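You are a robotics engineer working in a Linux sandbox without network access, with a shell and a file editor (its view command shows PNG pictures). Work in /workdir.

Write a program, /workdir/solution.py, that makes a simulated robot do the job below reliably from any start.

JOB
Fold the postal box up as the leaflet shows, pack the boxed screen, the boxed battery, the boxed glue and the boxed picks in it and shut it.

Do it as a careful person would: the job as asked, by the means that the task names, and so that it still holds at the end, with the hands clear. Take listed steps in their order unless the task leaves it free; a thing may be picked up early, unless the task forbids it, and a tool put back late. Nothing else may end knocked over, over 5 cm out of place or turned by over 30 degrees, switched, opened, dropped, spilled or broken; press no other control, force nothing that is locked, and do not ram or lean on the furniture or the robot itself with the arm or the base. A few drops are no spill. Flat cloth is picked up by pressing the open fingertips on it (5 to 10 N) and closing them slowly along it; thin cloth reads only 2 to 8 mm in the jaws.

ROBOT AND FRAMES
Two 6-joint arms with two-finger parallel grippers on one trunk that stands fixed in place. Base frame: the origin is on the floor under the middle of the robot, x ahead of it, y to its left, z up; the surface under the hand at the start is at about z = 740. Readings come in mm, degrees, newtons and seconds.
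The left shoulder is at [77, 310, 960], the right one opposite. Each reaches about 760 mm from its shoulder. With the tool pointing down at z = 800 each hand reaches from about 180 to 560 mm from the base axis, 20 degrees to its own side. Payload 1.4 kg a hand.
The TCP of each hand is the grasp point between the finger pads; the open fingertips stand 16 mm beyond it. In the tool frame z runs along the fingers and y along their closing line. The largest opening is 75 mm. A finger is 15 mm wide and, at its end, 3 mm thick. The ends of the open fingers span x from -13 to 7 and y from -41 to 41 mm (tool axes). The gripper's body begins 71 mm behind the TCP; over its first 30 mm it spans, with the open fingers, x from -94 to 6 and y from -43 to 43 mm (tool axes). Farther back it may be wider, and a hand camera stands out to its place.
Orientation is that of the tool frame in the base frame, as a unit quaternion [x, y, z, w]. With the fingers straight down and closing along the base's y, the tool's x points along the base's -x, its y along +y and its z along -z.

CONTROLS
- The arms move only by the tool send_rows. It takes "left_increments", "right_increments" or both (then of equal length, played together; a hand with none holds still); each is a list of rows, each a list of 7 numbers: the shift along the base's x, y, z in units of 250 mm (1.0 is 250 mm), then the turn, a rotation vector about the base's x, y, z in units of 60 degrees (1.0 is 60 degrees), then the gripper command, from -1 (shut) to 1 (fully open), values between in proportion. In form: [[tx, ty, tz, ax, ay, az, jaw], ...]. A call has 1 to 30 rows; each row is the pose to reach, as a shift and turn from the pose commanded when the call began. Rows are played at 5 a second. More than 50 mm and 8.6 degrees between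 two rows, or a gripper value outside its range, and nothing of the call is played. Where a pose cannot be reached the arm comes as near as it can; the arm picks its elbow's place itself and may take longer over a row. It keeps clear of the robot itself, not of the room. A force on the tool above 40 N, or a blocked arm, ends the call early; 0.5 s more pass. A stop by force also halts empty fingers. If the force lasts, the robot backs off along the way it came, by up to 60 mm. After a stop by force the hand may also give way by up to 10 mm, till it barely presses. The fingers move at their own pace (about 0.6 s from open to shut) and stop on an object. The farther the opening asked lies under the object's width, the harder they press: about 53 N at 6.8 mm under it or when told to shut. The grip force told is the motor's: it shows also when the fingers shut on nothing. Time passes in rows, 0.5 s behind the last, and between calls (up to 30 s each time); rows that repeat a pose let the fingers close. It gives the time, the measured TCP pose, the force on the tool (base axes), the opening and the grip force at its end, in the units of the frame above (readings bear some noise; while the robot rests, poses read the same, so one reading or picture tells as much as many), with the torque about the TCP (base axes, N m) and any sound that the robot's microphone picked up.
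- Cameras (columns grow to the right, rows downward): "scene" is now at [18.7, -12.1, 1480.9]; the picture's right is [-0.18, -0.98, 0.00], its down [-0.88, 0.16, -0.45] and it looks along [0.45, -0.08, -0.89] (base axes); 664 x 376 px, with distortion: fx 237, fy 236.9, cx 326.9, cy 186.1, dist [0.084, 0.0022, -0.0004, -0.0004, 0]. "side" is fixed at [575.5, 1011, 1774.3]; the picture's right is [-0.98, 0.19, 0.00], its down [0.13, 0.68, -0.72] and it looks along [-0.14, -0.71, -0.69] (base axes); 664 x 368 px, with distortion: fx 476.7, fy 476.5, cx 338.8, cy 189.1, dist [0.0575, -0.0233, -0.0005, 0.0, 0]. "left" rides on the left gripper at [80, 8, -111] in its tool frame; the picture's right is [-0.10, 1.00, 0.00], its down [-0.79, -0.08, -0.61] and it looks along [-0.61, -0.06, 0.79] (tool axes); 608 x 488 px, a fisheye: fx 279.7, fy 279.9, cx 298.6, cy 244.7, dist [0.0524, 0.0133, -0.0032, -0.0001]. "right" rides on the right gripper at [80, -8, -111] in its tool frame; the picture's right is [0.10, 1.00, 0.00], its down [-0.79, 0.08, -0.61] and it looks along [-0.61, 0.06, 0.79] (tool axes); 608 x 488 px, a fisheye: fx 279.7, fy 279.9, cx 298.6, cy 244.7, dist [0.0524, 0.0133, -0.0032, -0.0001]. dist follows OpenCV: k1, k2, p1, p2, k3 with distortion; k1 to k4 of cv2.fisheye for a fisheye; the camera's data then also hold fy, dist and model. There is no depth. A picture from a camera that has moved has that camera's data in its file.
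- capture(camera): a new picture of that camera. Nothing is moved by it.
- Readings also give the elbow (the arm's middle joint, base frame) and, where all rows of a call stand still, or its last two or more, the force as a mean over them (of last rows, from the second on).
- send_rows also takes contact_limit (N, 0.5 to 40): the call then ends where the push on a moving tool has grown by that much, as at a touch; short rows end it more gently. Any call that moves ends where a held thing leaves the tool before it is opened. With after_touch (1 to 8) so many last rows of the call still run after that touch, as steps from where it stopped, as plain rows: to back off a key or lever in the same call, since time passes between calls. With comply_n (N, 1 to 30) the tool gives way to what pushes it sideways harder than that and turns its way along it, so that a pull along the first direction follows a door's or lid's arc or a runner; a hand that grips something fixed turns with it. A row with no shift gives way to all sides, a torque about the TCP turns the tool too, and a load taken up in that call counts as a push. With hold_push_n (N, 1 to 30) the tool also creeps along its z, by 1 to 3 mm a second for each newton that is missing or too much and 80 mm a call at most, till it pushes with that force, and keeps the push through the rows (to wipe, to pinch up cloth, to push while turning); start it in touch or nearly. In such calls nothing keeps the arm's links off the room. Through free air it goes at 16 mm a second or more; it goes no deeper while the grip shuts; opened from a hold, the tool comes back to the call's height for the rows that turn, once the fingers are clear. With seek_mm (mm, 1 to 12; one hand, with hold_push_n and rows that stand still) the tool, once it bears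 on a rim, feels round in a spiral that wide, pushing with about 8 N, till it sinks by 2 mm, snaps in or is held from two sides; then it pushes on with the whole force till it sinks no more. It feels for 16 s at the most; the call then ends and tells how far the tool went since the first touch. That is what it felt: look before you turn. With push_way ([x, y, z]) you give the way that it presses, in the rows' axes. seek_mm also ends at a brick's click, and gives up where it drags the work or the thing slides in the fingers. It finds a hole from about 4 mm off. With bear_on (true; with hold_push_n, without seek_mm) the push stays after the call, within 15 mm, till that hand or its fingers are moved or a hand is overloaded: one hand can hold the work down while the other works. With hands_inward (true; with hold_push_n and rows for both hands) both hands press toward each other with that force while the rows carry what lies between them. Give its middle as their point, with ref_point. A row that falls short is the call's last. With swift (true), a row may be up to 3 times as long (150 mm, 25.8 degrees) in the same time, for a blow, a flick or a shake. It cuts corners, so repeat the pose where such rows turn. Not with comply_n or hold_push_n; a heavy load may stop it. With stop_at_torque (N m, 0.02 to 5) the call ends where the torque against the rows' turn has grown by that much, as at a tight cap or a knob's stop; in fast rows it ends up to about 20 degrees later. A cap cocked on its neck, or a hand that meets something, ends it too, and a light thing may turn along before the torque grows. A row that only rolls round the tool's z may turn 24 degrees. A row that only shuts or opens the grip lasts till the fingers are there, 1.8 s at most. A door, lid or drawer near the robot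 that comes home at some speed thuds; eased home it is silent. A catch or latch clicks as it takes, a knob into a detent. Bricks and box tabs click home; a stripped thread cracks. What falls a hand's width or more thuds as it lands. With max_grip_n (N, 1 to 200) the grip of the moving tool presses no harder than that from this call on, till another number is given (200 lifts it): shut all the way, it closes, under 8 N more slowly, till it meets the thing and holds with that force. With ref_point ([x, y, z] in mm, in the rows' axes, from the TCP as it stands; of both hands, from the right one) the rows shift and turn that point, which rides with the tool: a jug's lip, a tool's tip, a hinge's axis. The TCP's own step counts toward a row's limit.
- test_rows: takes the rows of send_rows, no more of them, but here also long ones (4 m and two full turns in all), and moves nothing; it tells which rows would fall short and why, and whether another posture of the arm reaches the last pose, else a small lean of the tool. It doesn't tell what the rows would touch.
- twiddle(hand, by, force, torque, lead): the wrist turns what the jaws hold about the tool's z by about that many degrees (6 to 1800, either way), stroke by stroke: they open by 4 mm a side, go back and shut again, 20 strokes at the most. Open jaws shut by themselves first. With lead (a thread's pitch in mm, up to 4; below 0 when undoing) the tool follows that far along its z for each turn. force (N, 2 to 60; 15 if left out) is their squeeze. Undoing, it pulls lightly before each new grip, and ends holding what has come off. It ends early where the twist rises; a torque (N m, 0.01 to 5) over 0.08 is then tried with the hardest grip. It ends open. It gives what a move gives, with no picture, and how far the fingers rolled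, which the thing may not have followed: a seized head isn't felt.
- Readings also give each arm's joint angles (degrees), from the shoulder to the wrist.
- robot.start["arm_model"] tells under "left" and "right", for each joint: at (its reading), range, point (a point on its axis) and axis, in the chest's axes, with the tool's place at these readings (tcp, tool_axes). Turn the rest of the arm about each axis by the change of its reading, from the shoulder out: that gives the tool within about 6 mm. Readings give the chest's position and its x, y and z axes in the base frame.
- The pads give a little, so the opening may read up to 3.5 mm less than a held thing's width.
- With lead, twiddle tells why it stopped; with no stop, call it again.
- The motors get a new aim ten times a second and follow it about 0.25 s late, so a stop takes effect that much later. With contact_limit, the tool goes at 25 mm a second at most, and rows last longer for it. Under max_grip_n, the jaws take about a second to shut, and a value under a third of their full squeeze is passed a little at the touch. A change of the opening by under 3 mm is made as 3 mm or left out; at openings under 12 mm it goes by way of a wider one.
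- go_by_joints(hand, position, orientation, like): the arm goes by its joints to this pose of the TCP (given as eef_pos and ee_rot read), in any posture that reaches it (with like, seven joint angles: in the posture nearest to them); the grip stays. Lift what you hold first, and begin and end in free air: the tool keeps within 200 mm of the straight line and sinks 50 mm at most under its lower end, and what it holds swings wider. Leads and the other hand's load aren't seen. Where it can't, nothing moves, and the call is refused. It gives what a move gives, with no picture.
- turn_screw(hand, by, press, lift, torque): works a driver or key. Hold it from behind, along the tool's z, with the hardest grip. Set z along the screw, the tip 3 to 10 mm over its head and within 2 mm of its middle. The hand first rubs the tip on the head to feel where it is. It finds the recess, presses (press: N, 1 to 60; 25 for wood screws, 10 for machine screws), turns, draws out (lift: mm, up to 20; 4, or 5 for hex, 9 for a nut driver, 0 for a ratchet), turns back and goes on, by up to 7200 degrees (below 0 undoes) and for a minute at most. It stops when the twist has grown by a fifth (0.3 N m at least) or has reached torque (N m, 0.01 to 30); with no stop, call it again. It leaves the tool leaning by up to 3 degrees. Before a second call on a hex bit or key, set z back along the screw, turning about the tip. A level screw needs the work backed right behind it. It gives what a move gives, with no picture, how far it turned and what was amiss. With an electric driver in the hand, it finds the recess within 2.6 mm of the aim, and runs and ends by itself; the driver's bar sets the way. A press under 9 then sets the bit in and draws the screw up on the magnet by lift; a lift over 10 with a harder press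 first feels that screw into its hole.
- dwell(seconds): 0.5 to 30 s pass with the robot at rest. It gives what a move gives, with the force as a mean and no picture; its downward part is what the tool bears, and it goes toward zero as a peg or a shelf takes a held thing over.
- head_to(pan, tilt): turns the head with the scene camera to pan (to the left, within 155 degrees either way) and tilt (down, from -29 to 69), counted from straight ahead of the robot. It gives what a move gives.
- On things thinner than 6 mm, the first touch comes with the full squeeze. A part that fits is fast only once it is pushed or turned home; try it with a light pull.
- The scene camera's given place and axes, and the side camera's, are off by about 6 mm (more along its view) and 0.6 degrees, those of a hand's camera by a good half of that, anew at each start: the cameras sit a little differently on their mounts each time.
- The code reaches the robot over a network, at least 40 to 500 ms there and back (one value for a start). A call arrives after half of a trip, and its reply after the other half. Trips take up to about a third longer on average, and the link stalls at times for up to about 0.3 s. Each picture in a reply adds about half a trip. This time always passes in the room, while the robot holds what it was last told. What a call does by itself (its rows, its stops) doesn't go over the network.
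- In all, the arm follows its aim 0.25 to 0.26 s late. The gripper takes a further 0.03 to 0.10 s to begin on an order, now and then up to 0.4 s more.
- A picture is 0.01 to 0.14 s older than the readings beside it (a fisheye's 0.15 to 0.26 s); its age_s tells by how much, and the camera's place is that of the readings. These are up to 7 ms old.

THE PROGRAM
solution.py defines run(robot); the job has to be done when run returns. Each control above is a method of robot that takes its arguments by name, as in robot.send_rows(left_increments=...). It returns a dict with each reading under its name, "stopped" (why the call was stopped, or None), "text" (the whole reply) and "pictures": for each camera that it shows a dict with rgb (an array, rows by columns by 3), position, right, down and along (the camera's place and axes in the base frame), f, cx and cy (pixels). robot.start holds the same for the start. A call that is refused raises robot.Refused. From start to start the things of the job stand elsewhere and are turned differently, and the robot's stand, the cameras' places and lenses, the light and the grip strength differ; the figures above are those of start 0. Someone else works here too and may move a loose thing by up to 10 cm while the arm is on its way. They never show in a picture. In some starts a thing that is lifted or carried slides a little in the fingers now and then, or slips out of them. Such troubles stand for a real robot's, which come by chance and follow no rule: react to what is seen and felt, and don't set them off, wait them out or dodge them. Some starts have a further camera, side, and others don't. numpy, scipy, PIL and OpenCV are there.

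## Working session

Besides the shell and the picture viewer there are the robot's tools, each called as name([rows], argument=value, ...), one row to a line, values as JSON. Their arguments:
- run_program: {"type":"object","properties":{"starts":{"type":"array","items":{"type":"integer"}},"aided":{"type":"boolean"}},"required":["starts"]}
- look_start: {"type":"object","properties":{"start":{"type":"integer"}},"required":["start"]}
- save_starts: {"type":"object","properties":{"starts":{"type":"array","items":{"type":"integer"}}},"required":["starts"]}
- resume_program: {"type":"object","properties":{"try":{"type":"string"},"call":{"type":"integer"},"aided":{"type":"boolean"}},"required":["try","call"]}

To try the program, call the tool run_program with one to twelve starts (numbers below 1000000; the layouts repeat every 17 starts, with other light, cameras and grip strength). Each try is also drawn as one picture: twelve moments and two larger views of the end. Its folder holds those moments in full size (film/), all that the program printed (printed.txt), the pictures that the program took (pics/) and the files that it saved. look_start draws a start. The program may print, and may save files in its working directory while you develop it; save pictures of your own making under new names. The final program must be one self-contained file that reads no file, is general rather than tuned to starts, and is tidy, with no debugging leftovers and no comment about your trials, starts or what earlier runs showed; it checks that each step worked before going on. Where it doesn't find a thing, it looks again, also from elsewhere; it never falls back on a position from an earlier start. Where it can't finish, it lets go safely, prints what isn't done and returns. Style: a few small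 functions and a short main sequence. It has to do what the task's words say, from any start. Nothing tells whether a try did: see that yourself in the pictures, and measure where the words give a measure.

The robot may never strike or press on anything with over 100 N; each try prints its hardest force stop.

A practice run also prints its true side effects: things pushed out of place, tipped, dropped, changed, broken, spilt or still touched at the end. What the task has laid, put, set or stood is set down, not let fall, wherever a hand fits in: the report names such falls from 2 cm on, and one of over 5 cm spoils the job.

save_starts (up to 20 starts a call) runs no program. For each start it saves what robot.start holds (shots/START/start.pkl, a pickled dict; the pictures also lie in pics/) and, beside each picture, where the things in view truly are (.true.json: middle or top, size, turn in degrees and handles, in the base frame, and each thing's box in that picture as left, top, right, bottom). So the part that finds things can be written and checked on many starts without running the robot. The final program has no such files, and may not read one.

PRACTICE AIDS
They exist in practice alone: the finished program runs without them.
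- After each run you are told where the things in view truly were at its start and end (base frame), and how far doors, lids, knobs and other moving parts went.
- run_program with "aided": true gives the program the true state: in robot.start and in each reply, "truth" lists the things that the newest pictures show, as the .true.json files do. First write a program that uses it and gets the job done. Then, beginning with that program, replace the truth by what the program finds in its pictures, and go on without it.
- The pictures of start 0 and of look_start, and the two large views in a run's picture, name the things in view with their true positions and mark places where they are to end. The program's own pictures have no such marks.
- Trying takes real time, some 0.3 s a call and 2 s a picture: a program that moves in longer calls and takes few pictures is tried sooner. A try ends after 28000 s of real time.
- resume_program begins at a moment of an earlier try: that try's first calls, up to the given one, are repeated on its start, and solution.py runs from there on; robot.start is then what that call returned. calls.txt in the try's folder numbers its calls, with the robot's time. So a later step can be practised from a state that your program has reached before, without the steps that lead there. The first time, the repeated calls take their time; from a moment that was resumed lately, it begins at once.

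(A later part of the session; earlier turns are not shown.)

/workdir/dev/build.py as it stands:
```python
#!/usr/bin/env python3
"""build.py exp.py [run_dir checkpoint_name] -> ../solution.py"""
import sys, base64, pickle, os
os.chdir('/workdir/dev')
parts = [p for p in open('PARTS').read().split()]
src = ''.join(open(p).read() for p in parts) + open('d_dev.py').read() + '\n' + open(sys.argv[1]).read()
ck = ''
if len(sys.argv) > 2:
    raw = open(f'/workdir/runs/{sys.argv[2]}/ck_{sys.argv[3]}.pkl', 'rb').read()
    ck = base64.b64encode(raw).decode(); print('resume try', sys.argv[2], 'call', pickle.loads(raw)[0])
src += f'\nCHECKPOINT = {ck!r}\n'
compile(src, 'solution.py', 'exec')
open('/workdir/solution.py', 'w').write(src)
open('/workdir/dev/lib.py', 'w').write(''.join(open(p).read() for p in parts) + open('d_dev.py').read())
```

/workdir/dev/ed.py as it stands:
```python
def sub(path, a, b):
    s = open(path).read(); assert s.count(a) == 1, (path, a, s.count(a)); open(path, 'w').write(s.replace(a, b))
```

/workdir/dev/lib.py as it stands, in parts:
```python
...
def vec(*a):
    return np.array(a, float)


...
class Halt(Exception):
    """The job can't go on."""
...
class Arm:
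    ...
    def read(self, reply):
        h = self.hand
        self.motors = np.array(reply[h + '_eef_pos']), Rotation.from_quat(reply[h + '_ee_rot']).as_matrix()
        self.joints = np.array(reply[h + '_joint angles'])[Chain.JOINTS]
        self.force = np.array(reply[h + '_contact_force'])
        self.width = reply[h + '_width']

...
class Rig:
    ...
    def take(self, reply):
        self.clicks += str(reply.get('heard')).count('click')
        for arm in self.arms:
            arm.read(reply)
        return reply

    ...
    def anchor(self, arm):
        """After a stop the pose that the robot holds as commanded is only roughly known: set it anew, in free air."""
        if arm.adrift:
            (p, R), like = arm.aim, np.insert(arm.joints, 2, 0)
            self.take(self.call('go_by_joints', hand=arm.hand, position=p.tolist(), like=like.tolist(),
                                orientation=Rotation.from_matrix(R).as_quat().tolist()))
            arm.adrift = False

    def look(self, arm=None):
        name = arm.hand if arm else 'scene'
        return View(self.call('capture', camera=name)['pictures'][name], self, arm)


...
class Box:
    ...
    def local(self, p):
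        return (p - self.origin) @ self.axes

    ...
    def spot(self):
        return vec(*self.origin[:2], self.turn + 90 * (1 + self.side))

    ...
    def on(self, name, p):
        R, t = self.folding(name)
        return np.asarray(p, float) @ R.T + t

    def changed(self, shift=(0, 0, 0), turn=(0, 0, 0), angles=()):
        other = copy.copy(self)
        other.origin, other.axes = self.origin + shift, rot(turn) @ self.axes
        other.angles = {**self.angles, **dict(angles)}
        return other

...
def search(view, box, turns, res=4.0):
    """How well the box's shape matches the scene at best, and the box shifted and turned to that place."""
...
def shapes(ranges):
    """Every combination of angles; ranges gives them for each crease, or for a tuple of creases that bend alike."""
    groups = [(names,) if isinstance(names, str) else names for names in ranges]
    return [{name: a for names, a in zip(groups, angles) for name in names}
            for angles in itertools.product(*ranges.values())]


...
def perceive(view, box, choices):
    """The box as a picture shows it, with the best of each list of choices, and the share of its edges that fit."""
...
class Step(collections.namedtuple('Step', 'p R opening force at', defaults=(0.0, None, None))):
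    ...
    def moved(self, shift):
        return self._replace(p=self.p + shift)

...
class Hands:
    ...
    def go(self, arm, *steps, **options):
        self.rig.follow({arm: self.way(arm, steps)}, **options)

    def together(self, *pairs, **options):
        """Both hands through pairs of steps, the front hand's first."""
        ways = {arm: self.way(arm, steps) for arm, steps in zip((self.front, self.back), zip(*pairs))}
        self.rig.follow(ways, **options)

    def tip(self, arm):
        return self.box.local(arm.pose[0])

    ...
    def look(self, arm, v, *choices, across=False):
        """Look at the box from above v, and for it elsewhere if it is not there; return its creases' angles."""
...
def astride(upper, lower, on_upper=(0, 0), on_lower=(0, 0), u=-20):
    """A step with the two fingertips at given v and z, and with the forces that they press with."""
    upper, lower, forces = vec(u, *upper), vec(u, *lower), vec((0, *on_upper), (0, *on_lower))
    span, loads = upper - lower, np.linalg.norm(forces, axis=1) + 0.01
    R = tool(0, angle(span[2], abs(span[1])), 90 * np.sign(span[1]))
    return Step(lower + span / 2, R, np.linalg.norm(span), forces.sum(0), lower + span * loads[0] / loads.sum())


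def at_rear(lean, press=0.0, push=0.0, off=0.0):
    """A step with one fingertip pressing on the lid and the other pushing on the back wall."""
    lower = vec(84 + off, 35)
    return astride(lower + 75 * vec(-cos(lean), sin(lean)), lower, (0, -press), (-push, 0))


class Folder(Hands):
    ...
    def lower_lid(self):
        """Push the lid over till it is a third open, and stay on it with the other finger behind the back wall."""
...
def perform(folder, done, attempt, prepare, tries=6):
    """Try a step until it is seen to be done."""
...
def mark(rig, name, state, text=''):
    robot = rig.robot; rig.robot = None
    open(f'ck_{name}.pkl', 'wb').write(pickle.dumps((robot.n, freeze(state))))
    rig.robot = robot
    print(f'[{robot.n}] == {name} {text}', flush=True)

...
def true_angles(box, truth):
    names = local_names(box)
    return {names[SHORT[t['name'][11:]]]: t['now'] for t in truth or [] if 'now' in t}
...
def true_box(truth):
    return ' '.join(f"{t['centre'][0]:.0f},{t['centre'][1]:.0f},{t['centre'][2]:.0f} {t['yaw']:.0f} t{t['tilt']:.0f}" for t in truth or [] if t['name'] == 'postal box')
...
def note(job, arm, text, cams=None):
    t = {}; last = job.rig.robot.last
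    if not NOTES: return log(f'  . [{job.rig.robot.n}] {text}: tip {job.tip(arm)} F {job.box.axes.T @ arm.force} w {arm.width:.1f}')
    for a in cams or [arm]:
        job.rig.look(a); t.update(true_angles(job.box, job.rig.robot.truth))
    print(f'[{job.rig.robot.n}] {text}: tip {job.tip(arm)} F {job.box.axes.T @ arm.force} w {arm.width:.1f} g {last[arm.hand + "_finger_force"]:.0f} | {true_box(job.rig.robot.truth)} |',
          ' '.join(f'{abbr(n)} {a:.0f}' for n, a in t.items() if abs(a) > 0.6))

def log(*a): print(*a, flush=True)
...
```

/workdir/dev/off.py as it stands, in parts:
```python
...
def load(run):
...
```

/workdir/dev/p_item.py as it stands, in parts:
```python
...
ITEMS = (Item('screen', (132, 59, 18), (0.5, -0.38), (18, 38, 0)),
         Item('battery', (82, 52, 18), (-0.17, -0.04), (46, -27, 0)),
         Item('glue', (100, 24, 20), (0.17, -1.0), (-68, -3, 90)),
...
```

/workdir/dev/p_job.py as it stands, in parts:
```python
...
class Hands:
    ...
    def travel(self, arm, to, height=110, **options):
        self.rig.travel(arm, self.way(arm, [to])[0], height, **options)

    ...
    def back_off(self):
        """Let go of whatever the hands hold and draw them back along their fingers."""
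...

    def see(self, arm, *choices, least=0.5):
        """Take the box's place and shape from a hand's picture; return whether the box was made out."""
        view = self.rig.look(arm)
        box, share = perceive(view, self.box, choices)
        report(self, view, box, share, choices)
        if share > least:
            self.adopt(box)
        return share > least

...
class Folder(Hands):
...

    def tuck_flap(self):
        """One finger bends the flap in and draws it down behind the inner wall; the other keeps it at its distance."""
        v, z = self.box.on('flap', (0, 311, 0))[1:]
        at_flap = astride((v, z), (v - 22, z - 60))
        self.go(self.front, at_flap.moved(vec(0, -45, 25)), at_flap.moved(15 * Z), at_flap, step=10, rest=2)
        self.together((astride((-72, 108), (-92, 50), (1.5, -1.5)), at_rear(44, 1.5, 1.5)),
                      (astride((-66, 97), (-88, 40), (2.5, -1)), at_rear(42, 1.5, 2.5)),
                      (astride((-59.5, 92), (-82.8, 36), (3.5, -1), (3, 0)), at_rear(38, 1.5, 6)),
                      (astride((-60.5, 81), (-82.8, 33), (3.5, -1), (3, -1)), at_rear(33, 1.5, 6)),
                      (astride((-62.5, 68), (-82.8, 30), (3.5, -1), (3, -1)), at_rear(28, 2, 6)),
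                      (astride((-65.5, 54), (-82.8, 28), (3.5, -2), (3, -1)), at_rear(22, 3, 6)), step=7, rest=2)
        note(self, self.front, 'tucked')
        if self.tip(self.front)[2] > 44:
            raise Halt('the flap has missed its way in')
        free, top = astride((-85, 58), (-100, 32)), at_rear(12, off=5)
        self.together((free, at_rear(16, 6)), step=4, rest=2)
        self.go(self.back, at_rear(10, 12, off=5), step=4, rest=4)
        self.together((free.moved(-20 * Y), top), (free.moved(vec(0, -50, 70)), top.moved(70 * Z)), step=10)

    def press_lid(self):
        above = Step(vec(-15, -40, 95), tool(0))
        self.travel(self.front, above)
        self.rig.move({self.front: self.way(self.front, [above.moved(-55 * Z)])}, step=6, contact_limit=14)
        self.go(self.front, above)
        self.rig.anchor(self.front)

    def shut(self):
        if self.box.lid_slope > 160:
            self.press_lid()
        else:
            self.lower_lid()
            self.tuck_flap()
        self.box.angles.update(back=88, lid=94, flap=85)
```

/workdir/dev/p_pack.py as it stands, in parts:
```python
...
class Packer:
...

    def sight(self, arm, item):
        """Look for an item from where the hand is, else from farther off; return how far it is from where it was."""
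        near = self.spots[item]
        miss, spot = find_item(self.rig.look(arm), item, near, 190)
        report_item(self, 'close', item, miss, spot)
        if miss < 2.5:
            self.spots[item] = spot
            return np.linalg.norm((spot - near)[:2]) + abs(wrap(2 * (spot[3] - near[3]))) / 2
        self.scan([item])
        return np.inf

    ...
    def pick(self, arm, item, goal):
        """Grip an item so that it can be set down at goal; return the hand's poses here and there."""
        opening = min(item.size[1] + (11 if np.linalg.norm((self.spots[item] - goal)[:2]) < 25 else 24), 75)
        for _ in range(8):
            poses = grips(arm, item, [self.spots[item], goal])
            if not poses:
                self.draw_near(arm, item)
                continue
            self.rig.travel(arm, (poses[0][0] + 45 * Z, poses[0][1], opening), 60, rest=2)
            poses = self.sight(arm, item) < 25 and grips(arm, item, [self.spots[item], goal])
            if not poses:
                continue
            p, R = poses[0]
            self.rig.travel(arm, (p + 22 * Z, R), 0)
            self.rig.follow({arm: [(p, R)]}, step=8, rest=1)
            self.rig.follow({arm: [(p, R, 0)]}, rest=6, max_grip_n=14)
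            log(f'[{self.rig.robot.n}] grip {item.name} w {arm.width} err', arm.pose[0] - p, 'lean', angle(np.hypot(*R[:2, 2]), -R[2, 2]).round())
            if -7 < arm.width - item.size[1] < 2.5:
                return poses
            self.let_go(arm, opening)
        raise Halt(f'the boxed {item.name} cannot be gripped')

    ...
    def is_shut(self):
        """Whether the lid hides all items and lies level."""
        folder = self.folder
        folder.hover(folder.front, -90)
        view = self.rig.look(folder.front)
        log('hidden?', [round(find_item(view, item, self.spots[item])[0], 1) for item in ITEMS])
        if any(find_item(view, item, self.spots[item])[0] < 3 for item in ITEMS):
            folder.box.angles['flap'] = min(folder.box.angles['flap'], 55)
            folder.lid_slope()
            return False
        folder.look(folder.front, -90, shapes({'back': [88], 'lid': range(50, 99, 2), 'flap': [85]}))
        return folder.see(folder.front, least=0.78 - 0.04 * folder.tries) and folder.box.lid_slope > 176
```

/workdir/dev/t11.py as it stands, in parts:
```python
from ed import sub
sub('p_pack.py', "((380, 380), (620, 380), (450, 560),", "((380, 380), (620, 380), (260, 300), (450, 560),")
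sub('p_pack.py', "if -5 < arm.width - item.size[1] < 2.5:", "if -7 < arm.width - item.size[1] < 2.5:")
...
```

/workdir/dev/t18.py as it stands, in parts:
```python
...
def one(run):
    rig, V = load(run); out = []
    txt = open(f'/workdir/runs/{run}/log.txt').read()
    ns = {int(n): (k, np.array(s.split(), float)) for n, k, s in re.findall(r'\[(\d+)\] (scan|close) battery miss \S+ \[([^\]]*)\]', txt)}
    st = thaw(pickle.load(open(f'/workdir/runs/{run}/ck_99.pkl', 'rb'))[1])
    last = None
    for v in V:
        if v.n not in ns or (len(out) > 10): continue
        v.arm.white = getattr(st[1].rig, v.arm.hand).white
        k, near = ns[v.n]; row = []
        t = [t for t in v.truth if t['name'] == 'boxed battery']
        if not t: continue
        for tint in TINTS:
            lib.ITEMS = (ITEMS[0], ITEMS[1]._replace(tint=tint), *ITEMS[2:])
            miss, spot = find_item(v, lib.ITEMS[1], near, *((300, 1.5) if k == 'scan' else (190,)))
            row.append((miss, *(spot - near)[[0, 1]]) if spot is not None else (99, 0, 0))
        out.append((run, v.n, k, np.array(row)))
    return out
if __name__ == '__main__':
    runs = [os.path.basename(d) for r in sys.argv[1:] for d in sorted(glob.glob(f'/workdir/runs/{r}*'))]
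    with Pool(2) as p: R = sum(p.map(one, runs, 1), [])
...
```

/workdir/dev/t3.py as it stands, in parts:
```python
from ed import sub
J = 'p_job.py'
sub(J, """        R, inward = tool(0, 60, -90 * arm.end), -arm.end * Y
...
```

```bash
cd /workdir/dev && cat ed.py && cat > /tmp/e.py <<'EOF'
from ed import sub
sub('p_item.py', "(-0.17, -0.04), (46", "(-0.12, -0.02), (46")
sub('p_pack.py', "def sight(self, arm, item):", "def sight(self, arm, item, allowed=2.5):")
sub('p_pack.py', "        if miss < 2.5:\n", "        if miss < allowed:\n")
sub('p_pack.py', "        for _ in range(8):\n            poses = grips", "        for k in range(8):\n            poses = grips")
sub('p_pack.py', "poses = self.sight(arm, item) < 25 and", "poses = self.sight(arm, item, 2.5 + k / 2) < 25 and")
EOF
./py /tmp/e.py; cat > e47.py <<'EOF'
NOTES = False
def main(robot, state):
    first, job, packer = state; rig = job.rig; rig.robot = robot
    packer.is_shut(); job.tries = 0
    job.lower_lid()
    mark(rig, 'ajar', (16, job, packer))
EOF
python3 build.py e47.py 086_start91 16
```

```text
def sub(path, a, b):
    s = open(path).read(); assert s.count(a) == 1, (path, a, s.count(a)); open(path, 'w').write(s.replace(a, b))
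resume try 086_start91 call 445
```

resume_program(try="086_start91", call=445, aided=true)

```text
start 91: the program ran to its end; ended at 1260 s after 12 calls; force stops 0; side effects: kit box lid is still touched; picture: runs/090_start91/film.png
truly, at the start (base frame, mm): postal box middle [397.0, -106.0, 741.0], turned 23.0 degrees; boxed screen middle [341.0, 384.0, 749.0], turned -171.0 degrees; postal box inside top [396.0, -105.0, 743.0], turned 23.0 degrees; boxed battery middle [573.0, 420.0, 749.0], turned 26.0 degrees; boxed glue middle [325.0, -366.0, 750.0], turned 112.0 degrees; boxed picks middle [583.0, -312.0, 748.0], turned -54.0 degrees; postal box left front ear middle [324.0, -255.0, 741.0], turned to -0.0 degrees (shut 90.0, open 0.0); postal box left side middle [281.0, -156.0, 741.0], turned to 0.0 degrees (shut 90.0, open 0.0); postal box front wall middle [439.0, -203.0, 741.0], turned to -0.0 degrees (shut 90.0, open 0.0); postal box wall top middle [450.0, -228.0, 741.0], turned to -0.0 degrees (shut 90.0, open 0.0); postal box inner wall middle [460.0, -253.0, 741.0], turned to -0.0 degrees (shut 90.0, open 0.0); postal box left back ear middle [240.0, -60.0, 741.0], turned to 0.0 degrees (shut 90.0, open 0.0); postal box back wall middle [355.0, -9.0, 741.0], turned to -0.0 degrees (shut 90.0, open 0.0); postal box right front ear middle [555.0, -155.0, 741.0], turned to -0.0 degrees (shut 90.0, open 0.0); postal box right side middle [512.0, -56.0, 741.0], turned to 0.0 degrees (shut 90.0, open 0.0); postal box right back ear middle [470.0, 40.0, 741.0], turned to 0.0 degrees (shut 90.0, open 0.0)
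truly, at the end (base frame, mm): postal box middle [392.0, -30.0, 741.0], turned 0.0 degrees; boxed screen middle [406.0, 8.0, 752.0], turned 90.0 degrees; postal box inside top [392.0, -28.0, 743.0], turned 0.0 degrees; boxed battery middle [437.0, -57.0, 752.0], turned 91.0 degrees; boxed glue middle [322.0, -35.0, 753.0], turned -180.0 degrees; boxed picks middle [366.0, -58.0, 751.0], turned 1.0 degrees; postal box back wall middle [391.0, 52.0, 766.0], turned to 90.5 degrees (shut 90.0, open 0.0); postal box lid middle [392.0, -12.0, 832.0], turned to 55.7 degrees (shut 90.0, open 0.0); postal box left back ear middle [317.0, 48.0, 765.0], turned to 90.0 degrees (shut 90.0, open 0.0); postal box lid flap middle [392.0, -95.0, 870.0], turned to 45.7 degrees (shut 90.0, open 0.0); postal box left lid wing middle [294.0, -26.0, 818.0], turned to 88.1 degrees (shut 90.0, open 0.0); postal box right back ear middle [466.0, 49.0, 765.0], turned to 90.0 degrees (shut 90.0, open 0.0); postal box left side middle [290.0, -30.0, 766.0], turned to 90.0 degrees (shut 90.0, open 0.0); postal box wall top middle [392.0, -108.0, 789.0], turned to 94.1 degrees (shut 90.0, open 0.0); postal box right lid wing middle [489.0, -24.0, 818.0], turned to 88.5 degrees (shut 90.0, open 0.0); postal box right side middle [493.0, -29.0, 766.0], turned to 90.5 degrees (shut 90.0, open 0.0)
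truly, parts that move: postal box left front ear turns from 90 (shut) to 0 (open) degrees: -0 at the start, -0 to 90.1 on the way, 90.1 at the end; postal box left side turns from 90 (shut) to 0 (open) degrees: 0 at the start, 0 to 90 on the way, 90 at the end; postal box front wall turns from 90 (shut) to 0 (open) degrees: -0 at the start, -0 to 90.5 on the way, 90.5 at the end; postal box wall top turns from 90 (shut) to 0 (open) degrees: -0 at the start, -0 to 94.7 on the way, 94.1 at the end; postal box inner wall turns from 90 (shut) to 0 (open) degrees: -0 at the start, -0 to 85.2 on the way, 85.2 at the end; postal box left back ear turns from 90 (shut) to 0 (open) degrees: 0 at the start, 0 to 90.3 on the way, 90 at the end; postal box back wall turns from 90 (shut) to 0 (open) degrees: -0 at the start, -0 to 90.5 on the way, 90.5 at the end; postal box right front ear turns from 90 (shut) to 0 (open) degrees: -0 at the start, -0 to -0 on the way, -0 at the end
```

```bash
cd /workdir/dev && cat > e48.py <<'EOF'
NOTES = False
def shot(job, tag):
    t = {}
    for a in (job.front, job.back):
        job.rig.look(a); t.update(true_angles(job.box, job.rig.robot.truth))
    b = job.box.changed(angles=t)
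    p, R = job.front.pose; up = job.box.local(p + R[:, 1] * np.sign(R[2, 1]) * job.front.width / 2)
    print(tag, true_box(job.rig.robot.truth), {k: t.get(k) for k in ('back', 'lid', 'flap')}, 'flap tip', b.on('flap', (0, 324, 0))[1:], 'finger', up[1:], 'F', (job.box.axes.T @ job.front.force)[1:], 'B', job.tip(job.back)[1:], (job.box.axes.T @ job.back.force)[1:])
def main(robot, state):
    first, job, packer = state; rig = job.rig; rig.robot = robot; self = job
    v, z = self.box.on('flap', (0, 311, 0))[1:]
    at_flap = astride((v, z), (v - 22, z - 60))
    self.go(self.front, at_flap.moved(vec(0, -45, 25)), at_flap.moved(15 * Z), at_flap, step=10, rest=2)
    pairs = ((astride((-72, 108), (-92, 50), (1.5, -1.5)), at_rear(44, 1.5, 1.5)),
             (astride((-66, 97), (-88, 40), (2.5, -1)), at_rear(42, 1.5, 2.5)),
             (astride((-59.5, 92), (-82.8, 36), (3.5, -1), (3, 0)), at_rear(38, 1.5, 6)),
             (astride((-60.5, 82), (-82.8, 33), (3.5, -1), (3, -1)), at_rear(33, 2.5, 6)),
             (astride((-62.5, 71), (-82.8, 30), (3.5, -1), (3, -1)), at_rear(28, 4, 6)),
             (astride((-65.5, 58), (-82.8, 28), (3.5, -1), (3, -1)), at_rear(21, 6, 6)))
    for k, part in enumerate((pairs[:3], pairs[3:4], pairs[4:5], pairs[5:])):
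        self.together(*part, step=7, rest=2); shot(job, k)
    free, top = astride((-85, 62), (-100, 34)), at_rear(12, off=5)
    self.together((free, at_rear(16, 7)), step=4, rest=2); shot(job, 'free')
    self.go(self.back, at_rear(10, 12, off=5), step=4, rest=4); shot(job, 'pressed')
    self.together((free.moved(-20 * Y), top), (free.moved(vec(0, -50, 70)), top.moved(70 * Z)), step=10); shot(job, 'end')
EOF
python3 build.py e48.py 090_start91 ajar
```

```text
resume try 090_start91 call 457
```

resume_program(try="090_start91", call=457, aided=true)

```text
start 91: the program ran to its end; ended at 1279 s after 22 calls; force stops 0; side effects: none; picture: runs/091_start91/film.png
truly, at the start (base frame, mm): postal box middle [397.0, -106.0, 741.0], turned 23.0 degrees; boxed screen middle [341.0, 384.0, 749.0], turned -171.0 degrees; postal box inside top [396.0, -105.0, 743.0], turned 23.0 degrees; boxed battery middle [573.0, 420.0, 749.0], turned 26.0 degrees; boxed glue middle [325.0, -366.0, 750.0], turned 112.0 degrees; boxed picks middle [583.0, -312.0, 748.0], turned -54.0 degrees; postal box left front ear middle [324.0, -255.0, 741.0], turned to -0.0 degrees (shut 90.0, open 0.0); postal box left side middle [281.0, -156.0, 741.0], turned to 0.0 degrees (shut 90.0, open 0.0); postal box front wall middle [439.0, -203.0, 741.0], turned to -0.0 degrees (shut 90.0, open 0.0); postal box wall top middle [450.0, -228.0, 741.0], turned to -0.0 degrees (shut 90.0, open 0.0); postal box inner wall middle [460.0, -253.0, 741.0], turned to -0.0 degrees (shut 90.0, open 0.0); postal box left back ear middle [240.0, -60.0, 741.0], turned to 0.0 degrees (shut 90.0, open 0.0); postal box back wall middle [355.0, -9.0, 741.0], turned to -0.0 degrees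 (shut 90.0, open 0.0); postal box right front ear middle [555.0, -155.0, 741.0], turned to -0.0 degrees (shut 90.0, open 0.0); postal box right side middle [512.0, -56.0, 741.0], turned to 0.0 degrees (shut 90.0, open 0.0); postal box right back ear middle [470.0, 40.0, 741.0], turned to 0.0 degrees (shut 90.0, open 0.0)
truly, at the end (base frame, mm): postal box middle [392.0, -32.0, 741.0], turned 0.0 degrees; boxed screen middle [407.0, 5.0, 752.0], turned 90.0 degrees; postal box inside top [392.0, -30.0, 743.0], turned 0.0 degrees; boxed battery middle [437.0, -60.0, 752.0], turned 90.0 degrees; boxed glue middle [322.0, -37.0, 753.0], turned 180.0 degrees; boxed picks middle [366.0, -60.0, 751.0], turned 0.0 degrees; postal box lid middle [392.0, -25.0, 786.0], turned to 94.9 degrees (shut 90.0, open 0.0); postal box back wall middle [392.0, 51.0, 766.0], turned to 87.5 degrees (shut 90.0, open 0.0); postal box wall top middle [392.0, -110.0, 789.0], turned to 94.0 degrees (shut 90.0, open 0.0); postal box left back ear middle [318.0, 47.0, 765.0], turned to 89.4 degrees (shut 90.0, open 0.0); postal box front wall middle [392.0, -114.0, 766.0], turned to 89.4 degrees (shut 90.0, open 0.0); postal box inner wall middle [392.0, -106.0, 765.0], turned to 85.2 degrees (shut 90.0, open 0.0); postal box lid flap middle [392.0, -102.0, 763.0], turned to 84.7 degrees (shut 90.0, open 0.0); postal box left lid wing middle [294.0, -27.0, 768.0], turned to 87.8 degrees (shut 90.0, open 0.0); postal box left front ear middle [320.0, -110.0, 766.0], turned to 89.6 degrees (shut 90.0, open 0.0); postal box left side middle [291.0, -32.0, 766.0], turned to 90.0 degrees (shut 90.0, open 0.0)
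truly, parts that move: postal box left front ear turns from 90 (shut) to 0 (open) degrees: -0 at the start, -0 to 90.1 on the way, 89.6 at the end; postal box left side turns from 90 (shut) to 0 (open) degrees: 0 at the start, 0 to 90 on the way, 90 at the end; postal box front wall turns from 90 (shut) to 0 (open) degrees: -0 at the start, -0 to 90.5 on the way, 89.4 at the end; postal box wall top turns from 90 (shut) to 0 (open) degrees: -0 at the start, -0 to 94.7 on the way, 94 at the end; postal box inner wall turns from 90 (shut) to 0 (open) degrees: -0 at the start, -0 to 85.2 on the way, 85.2 at the end; postal box left back ear turns from 90 (shut) to 0 (open) degrees: 0 at the start, 0 to 90.3 on the way, 89.4 at the end; postal box back wall turns from 90 (shut) to 0 (open) degrees: -0 at the start, -0 to 90.5 on the way, 87.5 at the end; postal box right front ear turns from 90 (shut) to 0 (open) degrees: -0 at the start, -0 to -0 on the way, -0 at the end
```

```bash
cd /workdir/dev && W=260 ./lg
```

```text
091_start91
0 392,-30,741 0 t0 {'back': 88.9, 'lid': 63.2, 'flap': 102.4} flap tip [-65.4  82.7] finger [-58.2  96.4] F [-6.3  0.4] B [53.1 59.5] [ 5.1 -1.1]
1 392,-31,741 0 t0 {'back': 90.5, 'lid': 64.2, 'flap': 113.5} flap tip [-60.2  74.7] finger [-59.   81.8] F [-4.1  0.8] B [49.5 59. ] [5.4 1.9]
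2 392,-32,741 0 t0 {'back': 90.5, 'lid': 69.4, 'flap': 114.4} flap tip [-61.2  61.8] finger [-62.2  68.1] F [-3.4 -1.1] B [47.  56.1] [4.6 3.1]
3 392,-32,741 0 t0 {'back': 90.5, 'lid': 77.2, 'flap': 115.4} flap tip [-60.8  42.5] finger [-64.8  54.1] F [-3.8 -1.4] B [44.6 51. ] [6.5 5.4]
free 392,-32,741 0 t0 {'back': 87.3, 'lid': 91.9, 'flap': 87.5} flap tip [-73.2  11.4] finger [-85.8  61.3] F [-0.3  1.2] B [51.7 41.2] [-1.1  1.4]
pressed 392,-32,741 0 t0 {'back': 87.5, 'lid': 95.0, 'flap': 84.7} flap tip [-72.9   2.6] finger [-85.8  61.3] F [ 0.5 -0.2] B [55.3 39.1] [ 1.2 11.5]
end 392,-32,741 0 t0 {'back': 87.5, 'lid': 94.9, 'flap': 84.7} flap tip [-73.    2.9] finger [-134.2  131.4] F [-0.8 -0.8] B [ 52.6 110.5] [-1.7 -0.3]
```

```bash
cd /workdir/dev && sed -i 's/at_rear(33, 2.5, 6)/at_rear(33, 3.5, 6)/; s/at_rear(28, 4, 6)/at_rear(27, 5, 6)/; s/at_rear(21, 6, 6)/at_rear(20, 7, 6)/; s/at_rear(16, 7))/at_rear(15, 7))/' e48.py && python3 - <<'EOF'
s=open('/workdir/dev/e48.py').read()
s=s.replace("enumerate((pairs[:3], pairs[3:4], pairs[4:5], pairs[5:]))","enumerate((pairs,))")
open('/workdir/dev/e48.py','w').write(s)
EOF
python3 build.py e48.py 090_start91 ajar
```

```text
resume try 090_start91 call 457
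```

resume_program(try="090_start91", call=457, aided=true)

```text
start 91: the program ran to its end; ended at 1275 s after 13 calls; force stops 0; side effects: none; picture: runs/092_start91/film.png
truly, at the start (base frame, mm): postal box middle [397.0, -106.0, 741.0], turned 23.0 degrees; boxed screen middle [341.0, 384.0, 749.0], turned -171.0 degrees; postal box inside top [396.0, -105.0, 743.0], turned 23.0 degrees; boxed battery middle [573.0, 420.0, 749.0], turned 26.0 degrees; boxed glue middle [325.0, -366.0, 750.0], turned 112.0 degrees; boxed picks middle [583.0, -312.0, 748.0], turned -54.0 degrees; postal box left front ear middle [324.0, -255.0, 741.0], turned to -0.0 degrees (shut 90.0, open 0.0); postal box left side middle [281.0, -156.0, 741.0], turned to 0.0 degrees (shut 90.0, open 0.0); postal box front wall middle [439.0, -203.0, 741.0], turned to -0.0 degrees (shut 90.0, open 0.0); postal box wall top middle [450.0, -228.0, 741.0], turned to -0.0 degrees (shut 90.0, open 0.0); postal box inner wall middle [460.0, -253.0, 741.0], turned to -0.0 degrees (shut 90.0, open 0.0); postal box left back ear middle [240.0, -60.0, 741.0], turned to 0.0 degrees (shut 90.0, open 0.0); postal box back wall middle [355.0, -9.0, 741.0], turned to -0.0 degrees (shut 90.0, open 0.0); postal box right front ear middle [555.0, -155.0, 741.0], turned to -0.0 degrees (shut 90.0, open 0.0); postal box right side middle [512.0, -56.0, 741.0], turned to 0.0 degrees (shut 90.0, open 0.0); postal box right back ear middle [470.0, 40.0, 741.0], turned to 0.0 degrees (shut 90.0, open 0.0)
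truly, at the end (base frame, mm): postal box middle [392.0, -31.0, 741.0], turned 0.0 degrees; postal box inside top [392.0, -29.0, 743.0], turned 0.0 degrees; postal box lid middle [392.0, -24.0, 786.0], turned to 95.0 degrees (shut 90.0, open 0.0); postal box back wall middle [392.0, 52.0, 766.0], turned to 87.5 degrees (shut 90.0, open 0.0); postal box wall top middle [392.0, -109.0, 789.0], turned to 94.1 degrees (shut 90.0, open 0.0); postal box left back ear middle [317.0, 47.0, 765.0], turned to 89.4 degrees (shut 90.0, open 0.0); postal box front wall middle [392.0, -113.0, 766.0], turned to 89.4 degrees (shut 90.0, open 0.0); postal box inner wall middle [392.0, -106.0, 765.0], turned to 85.1 degrees (shut 90.0, open 0.0); postal box lid flap middle [392.0, -101.0, 763.0], turned to 84.6 degrees (shut 90.0, open 0.0); postal box left lid wing middle [294.0, -26.0, 768.0], turned to 87.8 degrees (shut 90.0, open 0.0); postal box left front ear middle [319.0, -109.0, 766.0], turned to 89.6 degrees (shut 90.0, open 0.0); postal box left side middle [290.0, -31.0, 766.0], turned to 90.0 degrees (shut 90.0, open 0.0); postal box right lid wing middle [489.0, -26.0, 768.0], turned to 87.9 degrees (shut 90.0, open 0.0); postal box right side middle [493.0, -31.0, 766.0], turned to 90.5 degrees (shut 90.0, open 0.0); postal box leaflet middle [751.0, 34.0, 873.0], turned -89.0 degrees
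truly, parts that move: postal box left front ear turns from 90 (shut) to 0 (open) degrees: -0 at the start, -0 to 89.6 on the way, 89.6 at the end; postal box left side turns from 90 (shut) to 0 (open) degrees: 0 at the start, 0 to 90 on the way, 90 at the end; postal box front wall turns from 90 (shut) to 0 (open) degrees: -0 at the start, -0 to 89.4 on the way, 89.4 at the end; postal box wall top turns from 90 (shut) to 0 (open) degrees: -0 at the start, -0 to 94.1 on the way, 94.1 at the end; postal box inner wall turns from 90 (shut) to 0 (open) degrees: -0 at the start, -0 to 85.1 on the way, 85.1 at the end; postal box left back ear turns from 90 (shut) to 0 (open) degrees: 0 at the start, 0 to 90 on the way, 89.4 at the end; postal box back wall turns from 90 (shut) to 0 (open) degrees: -0 at the start, -0 to 90.5 on the way, 87.5 at the end; postal box right front ear turns from 90 (shut) to 0 (open) degrees: -0 at the start, -0 to -0 on the way, -0 at the end
```

```bash
cd /workdir/dev && W=260 ./lg; cat > t19.py <<'EOF'
from off import *
import sys, glob, os, re, lib; lib.Job = lib.Folder
from multiprocessing import Pool
def one(run):
    rig, V = load(run); out = []
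    txt = open(f'/workdir/runs/{run}/log.txt').read()
    m = re.search(r'\[(\d+)\] tucked', txt)
    if not m: return out
    for v in [v for v in V if v.n > int(m[1]) and v.prior is not None and v.choices][:2]:
        t = [t for t in v.truth if t['name'] == 'postal box'][0]; ta = true_angles(v.prior, v.truth)
        fits = [perceive(v, v.prior.changed(v.prior.axes[:, 1] * d), v.choices) for d in (0, -12, -24, 12)]
        out.append(f"{run} {v.n} lid {ta.get('lid')} " + ' | '.join(f"{(b.spot[:2] - t['centre'][:2])} lid {b.lid_slope:.0f} q{q:.2f}" for b, q in fits))
    return out
if __name__ == '__main__':
    runs = [os.path.basename(d) for r in sys.argv[1:] for d in sorted(glob.glob(f'/workdir/runs/{r}*'))]
    with Pool(2) as p: R = sum(p.map(one, runs, 1), [])
    print('\n'.join(R))
EOF
time ./py t19.py 084 086
```

```text
092_start91
0 392,-31,741 0 t0 {'back': 90.5, 'lid': 79.0, 'flap': 111.7} flap tip [-63.1  37.6] finger [-66.   51.9] F [-3.  -1.5] B [45.4 49.5] [4.2 6. ]
free 392,-31,741 0 t0 {'back': 87.3, 'lid': 92.7, 'flap': 86.8} flap tip [-73.2   9.3] finger [-85.7  60.4] F [0.1 0.9] B [52.  40.8] [-0.2  2.5]
pressed 392,-31,741 0 t0 {'back': 87.5, 'lid': 95.0, 'flap': 84.6} flap tip [-73.    2.6] finger [-85.7  60.4] F [-0.1  0.4] B [54.4 38.8] [ 1.  12.7]
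end 392,-31,741 0 t0 {'back': 87.5, 'lid': 95.0, 'flap': 84.6} flap tip [-73.    2.6] finger [-134.6  131. ] F [ 0.7 -0.6] B [ 52.1 111. ] [ 0.7 -0.3]
084_start68 454 lid 94.9 [3.9 4.5] lid 177 q0.70 | [3.7 4.5] lid 176 q0.75 | [ 4.  24.5] lid 182 q0.46 | [3.8 4.5] lid 177 q0.72
084_start68 462 lid 95.0 [1.9 5.4] lid 181 q0.82 | [1.9 5.4] lid 180 q0.79 | [ 2.1 24.5] lid 182 q0.54 | [1.9 0.1] lid 182 q0.78
084_start69 453 lid 94.9 [3.5 3.2] lid 176 q0.86 | [3.6 3.3] lid 133 q0.98 | [ 3.4 22. ] lid 183 q0.57 | [3.5 3.2] lid 176 q0.86
084_start70 454 lid 94.9 [-0.2  3.2] lid 178 q0.85 | [-0.2  3.2] lid 179 q0.84 | [-0.4 23.4] lid 182 q0.57 | [-0.2  3.1] lid 178 q0.84
084_start71 451 lid 94.9 [-3.7  5. ] lid 177 q0.84 | [-3.7  5. ] lid 180 q0.77 | [-3.8 24.7] lid 182 q0.56 | [-3.7  5. ] lid 177 q0.84
084_start72 449 lid 94.9 [10.4 -0.5] lid 178 q0.84 | [10.4 -0.5] lid 179 q0.84 | [ 10.1 -21. ] lid 182 q0.56 | [10.4 -0.5] lid 178 q0.84
084_start73 572 lid 94.9 [ 8.1 -1.8] lid 177 q0.83 | [ 8.1 -1.8] lid 179 q0.79 | [ 8.7 18.3] lid 182 q0.54 | [ 8.1 -1.8] lid 177 q0.83
084_start74 442 lid 94.9 [-4.7  2.4] lid 178 q0.67 | [-4.7  2.4] lid 179 q0.67 | [ -4.8 -19.1] lid 181 q0.43 | [-7.4  2.4] lid 180 q0.63
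084_start74 450 lid 94.9 [-6.1  2.6] lid 176 q0.83 | [ -6.2 -10.1] lid 180 q0.56 | [ -6.2 -26. ] lid 182 q0.46 | [-6.1  2.6] lid 177 q0.84
084_start75 458 lid 94.9 [ 5.1 -0.8] lid 179 q0.83 | [ 5.1 -0.8] lid 179 q0.83 | [  4.9 -22.2] lid 182 q0.55 | [ 5.1 -0.8] lid 178 q0.83
084_start76 465 lid 94.9 [-5.1 -0. ] lid 177 q0.84 | [-5. -0.] lid 177 q0.82 | [-4.9 19.5] lid 182 q0.57 | [-5.1 -0. ] lid 177 q0.84
084_start77 521 lid 95.0 [ 4.7 -7.2] lid 179 q0.86 | [ 4.7 -7.2] lid 179 q0.85 | [  4.6 -28.4] lid 182 q0.55 | [ 4.7 -7.2] lid 179 q0.86
084_start78 516 lid 94.9 [4.3 2. ] lid 176 q0.90 | [4.4 2. ] lid 176 q0.89 | [ 4.1 21.6] lid 182 q0.59 | [4.4 2. ] lid 177 q0.90
084_start79 476 lid 95.0 [ 0.8 -3.1] lid 178 q0.85 | [ 0.9 -3.2] lid 177 q0.84 | [  0.2 -22.2] lid 184 q0.59 | [ 0.8 -3.1] lid 178 q0.84
086_start107 558 lid 94.9 [ 5.9 -1.2] lid 176 q0.84 | [ 5.9 -1.2] lid 183 q0.86 | [ 6.2 18.5] lid 182 q0.55 | [ 5.9 -1.2] lid 176 q0.85
086_start108 501 lid 94.9 [-3.9  3.7] lid 179 q0.83 | [-3.9  3.7] lid 177 q0.83 | [ -4.5 -16.9] lid 182 q0.57 | [-3.9  3.7] lid 178 q0.84
086_start113 518 lid 94.9 [ 1.9 -0.1] lid 179 q0.84 | [ 1.9 -0.1] lid 180 q0.83 | [  1.8 -22. ] lid 181 q0.56 | [ 1.9 -0.1] lid 179 q0.84
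086_start124 536 lid 94.9 [ 9.  -1.9] lid 177 q0.85 | [ 9.  -1.9] lid 184 q0.84 | [ 8.6 17.5] lid 182 q0.55 | [ 9.  -1.9] lid 177 q0.85
086_start81 490 lid 95.0 [ 5.5 -3.2] lid 178 q0.86 | [ 5.5 -3.2] lid 176 q0.85 | [  5.2 -23. ] lid 181 q0.57 | [ 5.5 -3.2] lid 178 q0.86
086_start82 441 lid 94.9 [-3.1  1.5] lid 178 q0.84 | [-3.1  1.5] lid 179 q0.83 | [ -3.3 -20. ] lid 182 q0.55 | [-3.1  1.5] lid 179 q0.82
086_start83 512 lid 94.9 [ 3.  -5.3] lid 178 q0.81 | [ 3.  -5.3] lid 178 q0.81 | [  2.8 -26.4] lid 182 q0.55 | [ 3.  -5.4] lid 178 q0.82
086_start84 509 lid 94.9 [ 4.7 -7.9] lid 178 q0.88 | [ 4.8 -7.8] lid 179 q0.88 | [  4.5 -28.3] lid 183 q0.58 | [ 4.7 -7.8] lid 179 q0.87
086_start90 512 lid 94.9 [ 2.6 -4.4] lid 178 q0.81 | [ 2.6 -4.3] lid 179 q0.81 | [ 3.  15.8] lid 182 q0.50 | [ 2.6 -4.4] lid 178 q0.81
086_start91 467 lid 79.8 [-6.3 24. ] lid 170 q0.57 | [-6.2  2.5] lid 167 q0.95 | [-6.2  2.5] lid 167 q0.91 | [-6.5 36. ] lid 134 q0.59
086_start91 477 lid 79.8 [-6.1 23.7] lid 169 q0.57 | [-5.9  2.6] lid 167 q0.89 | [-5.7  2.6] lid 167 q0.89 | [-6.2 36.5] lid 134 q0.57
086_start96 533 lid 94.9 [ 1.2 -1.7] lid 179 q0.83 | [ 1.2 -1.8] lid 179 q0.83 | [  0.8 -23.1] lid 182 q0.55 | [ 1.2 -1.7] lid 179 q0.82
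real	0m49.855s
user	1m37.454s
sys	0m1.157s
```

```bash
cd /workdir/dev && python3 - <<'EOF'
s=open('t19.py').read()
s=s.replace("""        fits = [perceive(v, v.prior.changed(v.prior.axes[:, 1] * d), v.choices) for d in (0, -12, -24, 12)]
""","""        ch = [shapes({'back': [88], 'lid': (80, 87, 94), 'flap': [85]})]
        fits = [max((perceive(v, v.prior.changed(v.prior.axes[:, 1] * d), ch) for d in (0, -12, -24, 12)), key=lambda f: f[1])]
        w = next(w for w in V if w.n == v.n + 1); fits += [perceive(w, fits[0][0], ()), perceive(w, w.prior, ())]
""")
open('t19.py','w').write(s)
EOF
time ./py t19.py 079 082 084 086
```

```text
079_start38 524 lid 94.9 [ 9.5 -1.1] lid 178 q0.84 | [ 9.6 -1.1] lid 183 q0.87 | [ 9.5 -1.1] lid 184 q0.86
079_start40 436 lid 94.9 [-6.2  2.5] lid 179 q0.85 | [-6.4  2.5] lid 184 q0.82 | [-6.4  2.5] lid 184 q0.82
079_start42 465 lid 94.9 [-5.5  0.1] lid 176 q0.86 | [-5.5  0.1] lid 182 q0.89 | [-5.5  0.2] lid 182 q0.88
079_start43 529 lid 94.9 [ 6.2 -6.2] lid 178 q0.84 | [ 6.3 -6.2] lid 184 q0.85 | [ 6.2 -6.2] lid 184 q0.85
079_start46 452 lid 94.9 [10.6  1.2] lid 179 q0.84 | [10.6  1.2] lid 184 q0.84 | [10.7  1.3] lid 184 q0.81
079_start47 446 lid 94.9 [5.3 2.4] lid 178 q0.84 | [5.3 2.3] lid 180 q0.90 | [5.2 2.3] lid 181 q0.88
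079_start48 436 lid 94.9 [-3.  -0.9] lid 178 q0.86 | [-3.  -0.9] lid 180 q0.89 | [-3.1 -0.9] lid 181 q0.88
079_start49 466 lid 94.9 [ 4.4 -4.8] lid 179 q0.85 | [ 4.4 -4.9] lid 184 q0.84 | [ 4.4 -4.9] lid 184 q0.83
079_start50 484 lid 94.9 [ 6.3 -5.1] lid 179 q0.84 | [ 6.2 -5.1] lid 185 q0.79 | [ 6.2 -5. ] lid 184 q0.81
079_start51 455 lid 94.9 [0.  3.5] lid 178 q0.83 | [0.  3.5] lid 183 q0.81 | [-0.   3.5] lid 181 q0.80
079_start52 456 lid 94.9 [4.3 6.9] lid 179 q0.84 | [4.3 6.8] lid 184 q0.81 | [4.2 6.9] lid 184 q0.84
079_start53 462 lid 94.9 [3.  2.5] lid 177 q0.85 | [3.  2.6] lid 183 q0.87 | [3.  2.6] lid 183 q0.87
082_start43 538 lid 95.0 [ 6.9 -6.8] lid 179 q0.84 | [ 6.9 -6.8] lid 185 q0.80 | [ 6.8 -6.8] lid 184 q0.80
082_start54 454 lid 94.9 [-3.7  2.6] lid 177 q0.85 | [-3.6  2.7] lid 182 q0.89 | [-3.6  2.7] lid 182 q0.89
082_start55 456 lid 94.9 [ 8.8 -0.5] lid 183 q0.85 | [ 8.8 -0.6] lid 183 q0.84 | [ 8.8 -0.6] lid 184 q0.84
082_start56 542 lid 94.9 [ 5.6 -1.8] lid 176 q0.85 | [ 5.6 -1.8] lid 183 q0.86 | [ 5.6 -1.8] lid 183 q0.86
082_start57 442 lid 95.0 [-5.   3.1] lid 180 q0.82 | [-5.2  3.1] lid 184 q0.80 | [-5.3  3.2] lid 183 q0.81
082_start58 449 lid 94.9 [7.6 2. ] lid 178 q0.70 | [7.5 2. ] lid 181 q0.66 | [4.3 2.1] lid 181 q0.66
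082_start58 457 lid 94.9 [7.8 2.2] lid 179 q0.70 | [7.8 2.1] lid 181 q0.64 | [7.7 2. ] lid 181 q0.68
082_start59 463 lid 94.9 [-6.4 -0.2] lid 177 q0.85 | [-6.4 -0.1] lid 183 q0.88 | [-6.4 -0.1] lid 183 q0.88
082_start60 512 lid 94.9 [ 7.3 -5.3] lid 178 q0.83 | [ 7.3 -5.3] lid 181 q0.85 | [ 7.2 -5.3] lid 184 q0.84
082_start61 525 lid 94.9 [1.4 5.1] lid 176 q0.87 | [1.4 5. ] lid 183 q0.89 | [1.4 5.1] lid 183 q0.88
082_start62 477 lid 94.9 [-0.5 -3.9] lid 178 q0.84 | [-0.5 -3.9] lid 183 q0.87 | [-0.6 -4. ] lid 183 q0.87
082_start66 548 lid 94.9 [ 4.4 -1.8] lid 178 q0.84 | [ 4.3 -1.9] lid 185 q0.84 | [ 4.2 -1.9] lid 184 q0.85
082_start67 557 lid 94.9 [ 9.  -1.7] lid 179 q0.84 | [ 9.  -1.7] lid 183 q0.86 | [ 9.  -1.6] lid 183 q0.85
084_start68 454 lid 94.9 [3.8 4.5] lid 177 q0.72 | [4.1 4.8] lid 179 q0.67 | [4.1 4.8] lid 179 q0.67
084_start68 462 lid 95.0 [1.9 5.4] lid 181 q0.82 | [2.  5.4] lid 181 q0.82 | [1.9 5.4] lid 181 q0.83
084_start69 453 lid 94.9 [3.5 3.2] lid 176 q0.86 | [2.6 3.7] lid 182 q0.89 | [2.6 3.7] lid 183 q0.89
084_start70 454 lid 94.9 [-0.2  3.2] lid 178 q0.85 | [-0.3  3.1] lid 183 q0.87 | [-0.3  3.2] lid 183 q0.87
084_start71 451 lid 94.9 [-3.7  5. ] lid 177 q0.84 | [-3.7  5. ] lid 180 q0.88 | [-3.7  5. ] lid 180 q0.87
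084_start72 449 lid 94.9 [10.4 -0.5] lid 178 q0.84 | [10.4 -0.4] lid 183 q0.86 | [10.4 -0.4] lid 183 q0.85
084_start73 572 lid 94.9 [ 8.1 -1.8] lid 177 q0.83 | [ 8.1 -1.8] lid 184 q0.86 | [ 8.  -1.8] lid 184 q0.85
084_start74 442 lid 94.9 [-4.7  2.4] lid 178 q0.67 | [-4.7  2.3] lid 182 q0.64 | [-4.7  2.3] lid 185 q0.68
084_start74 450 lid 94.9 [-6.1  2.6] lid 177 q0.84 | [-6.   2.6] lid 182 q0.86 | [-6.1  2.6] lid 183 q0.85
084_start75 458 lid 94.9 [ 5.1 -0.8] lid 178 q0.83 | [ 5.1 -0.8] lid 183 q0.86 | [ 5.1 -0.8] lid 184 q0.82
084_start76 465 lid 94.9 [-5.1 -0. ] lid 177 q0.84 | [-5.  -0.1] lid 180 q0.88 | [-5.1 -0.1] lid 180 q0.87
084_start77 521 lid 95.0 [ 4.7 -7.2] lid 179 q0.86 | [ 4.6 -7.1] lid 184 q0.84 | [ 4.5 -7.2] lid 184 q0.84
084_start78 516 lid 94.9 [4.3 2. ] lid 177 q0.90 | [4.3 2. ] lid 180 q0.95 | [4.3 2. ] lid 183 q0.93
084_start79 476 lid 95.0 [ 0.8 -3.1] lid 178 q0.85 | [ 0.8 -3.2] lid 182 q0.89 | [ 0.8 -3.2] lid 183 q0.87
086_start107 558 lid 94.9 [ 5.9 -1.2] lid 176 q0.85 | [ 5.9 -1.3] lid 183 q0.87 | [ 5.8 -1.2] lid 184 q0.87
086_start108 501 lid 94.9 [-3.9  3.7] lid 178 q0.84 | [-3.9  3.6] lid 181 q0.86 | [-4.   3.6] lid 182 q0.85
086_start113 518 lid 94.9 [ 1.9 -0.1] lid 179 q0.84 | [ 1.9 -0.1] lid 185 q0.78 | [ 1.8 -0.1] lid 185 q0.79
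086_start124 536 lid 94.9 [ 9.  -1.9] lid 177 q0.85 | [ 9. -2.] lid 183 q0.86 | [ 9.  -1.9] lid 184 q0.87
086_start81 490 lid 95.0 [ 5.5 -3.2] lid 178 q0.86 | [ 5.4 -3.2] lid 180 q0.90 | [ 5.4 -3.3] lid 181 q0.90
086_start82 441 lid 94.9 [-3.1  1.5] lid 178 q0.84 | [-3.1  1.4] lid 180 q0.84 | [-3.2  1.4] lid 183 q0.84
086_start83 512 lid 94.9 [ 3.  -5.4] lid 178 q0.82 | [ 3.  -5.4] lid 180 q0.85 | [ 2.9 -5.5] lid 181 q0.84
086_start84 509 lid 94.9 [ 4.7 -7.9] lid 178 q0.88 | [ 4.5 -7.9] lid 182 q0.91 | [ 4.5 -7.9] lid 182 q0.89
086_start90 512 lid 94.9 [ 2.6 -4.4] lid 178 q0.81 | [ 2.5 -4.2] lid 183 q0.86 | [ 2.5 -4.2] lid 183 q0.87
086_start91 467 lid 79.8 [-6.2  2.5] lid 167 q0.95 | [-6.3  2.6] lid 167 q0.91 | [-6.5 24.1] lid 169 q0.58
086_start91 477 lid 79.8 [-5.9  2.6] lid 167 q0.89 | [-5.9  2.4] lid 166 q0.90 | [-5.9 23.8] lid 169 q0.54
086_start96 533 lid 94.9 [ 1.2 -1.7] lid 179 q0.83 | [ 1.2 -1.8] lid 185 q0.79 | [ 1.1 -1.8] lid 184 q0.82
real	2m0.331s
user	3m54.708s
sys	0m1.943s
```

```bash
cd /workdir/dev && cat > /tmp/e.py <<'EOF'
from ed import sub
sub('p_job.py', '''    def see(self, arm, *choices, least=0.5):
        """Take the box's place and shape from a hand's picture; return whether the box was made out."""
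        view = self.rig.look(arm)
        box, share = perceive(view, self.box, choices)
''', '''    def see(self, arm, *choices, least=0.5, shifts=(0,)):
        """Take the box's place and shape from a hand's picture; return whether the box was made out."""
        view, guesses = self.rig.look(arm), [self.box.changed(self.box.axes[:, 1] * v) for v in shifts]
        box, share = max((perceive(view, guess, choices) for guess in guesses), key=lambda fit: fit[1])
''')
s = open('p_job.py').read()
a, b = s.index('    def tuck_flap(self):'), s.index('    def press_lid(self):')
sub('p_job.py', s[a:b], '''    def tuck_flap(self, first=0):
        """One finger bends the flap in and draws it down behind the inner wall; the other keeps it at its distance."""
        v, z = self.box.on('flap', (0, 311, 0))[1:]
        at_flap = astride((v, z), (v - 22, max(z - 60, 30)))
        stages = ((astride((-72, 108), (-92, 50), (1.5, -1.5)), at_rear(44, 1.5, 1.5)),
                  (astride((-66, 97), (-88, 40), (2.5, -1)), at_rear(42, 1.5, 2.5)),
                  (astride((-59.5, 92), (-82.8, 36), (3.5, -1), (3, 0)), at_rear(38, 1.5, 6)),
                  (astride((-60.5, 82), (-82.8, 33), (3.5, -1), (3, -1)), at_rear(33, 3.5, 6)),
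                  (astride((-62.5, 71), (-82.8, 30), (3.5, -1), (3, -1)), at_rear(27, 5, 6)),
                  (astride((-65.5, 59), (-82.8, 28), (3.5, -1), (3, -1)), at_rear(20, 7, 6)))
        self.go(self.front, at_flap.moved(vec(0, -45, 25)), at_flap.moved(15 * Z), at_flap, step=10, rest=2)
        self.together(*stages[first:], step=7, rest=2)
        note(self, self.front, 'tucked')
        note(self, self.back, 'rear')
        if self.tip(self.front)[2] > 47:
            raise Halt('the flap has missed its way in')
        free, top = astride((-85, 62), (-100, 34)), at_rear(12, off=5)
        self.together((free, at_rear(15, 7)), step=4, rest=2)
        self.go(self.back, at_rear(10, 12, off=5), step=4, rest=4)
        self.together((free.moved(-20 * Y), top), (free.moved(vec(0, -50, 70)), top.moved(70 * Z)), step=10)

''')
sub('p_job.py', '''    def shut(self):
        if self.box.lid_slope > 160:
            self.press_lid()
        else:
''', '''    def shut(self):
        """Shut the lid from where it is: its flap may be in already, stand on the front wall, or be far from it."""
        if self.box.lid_slope > 171:
            self.press_lid()
        elif self.box.lid_slope > 158:
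            self.travel(self.back, at_rear(27, off=12))
            self.tuck_flap(4)
        else:
''')
sub('p_pack.py', '''        folder.look(folder.front, -90, shapes({'back': [88], 'lid': range(50, 99, 2), 'flap': [85]}))
''', '''        down, halfway = (shapes({'back': [88], 'lid': lid, 'flap': [85]}) for lid in ((80, 87, 94), range(50, 99, 2)))
        if not folder.see(folder.front, down, least=0.65, shifts=(0, -12, -24, 12)):
            folder.look(folder.front, -90, halfway)
''')
EOF
./py /tmp/e.py; cat > e49.py <<'EOF'
NOTES = True
def main(robot, state):
    first, job, packer = state; rig = job.rig; rig.robot = robot; rig.take(robot.start)
    for arm in rig.arms:
        arm.aim, arm.adrift, arm.opening = arm.motors, True, arm.width; rig.anchor(arm)
    job.box.angles.update(back=88, lid=94, flap=85)
    perform(job, packer.is_shut, job.shut, lambda: False)
    job.back_off()
    print('DONE')
EOF
python3 build.py e49.py 086_start91 16
```

```text
resume try 086_start91 call 445
```

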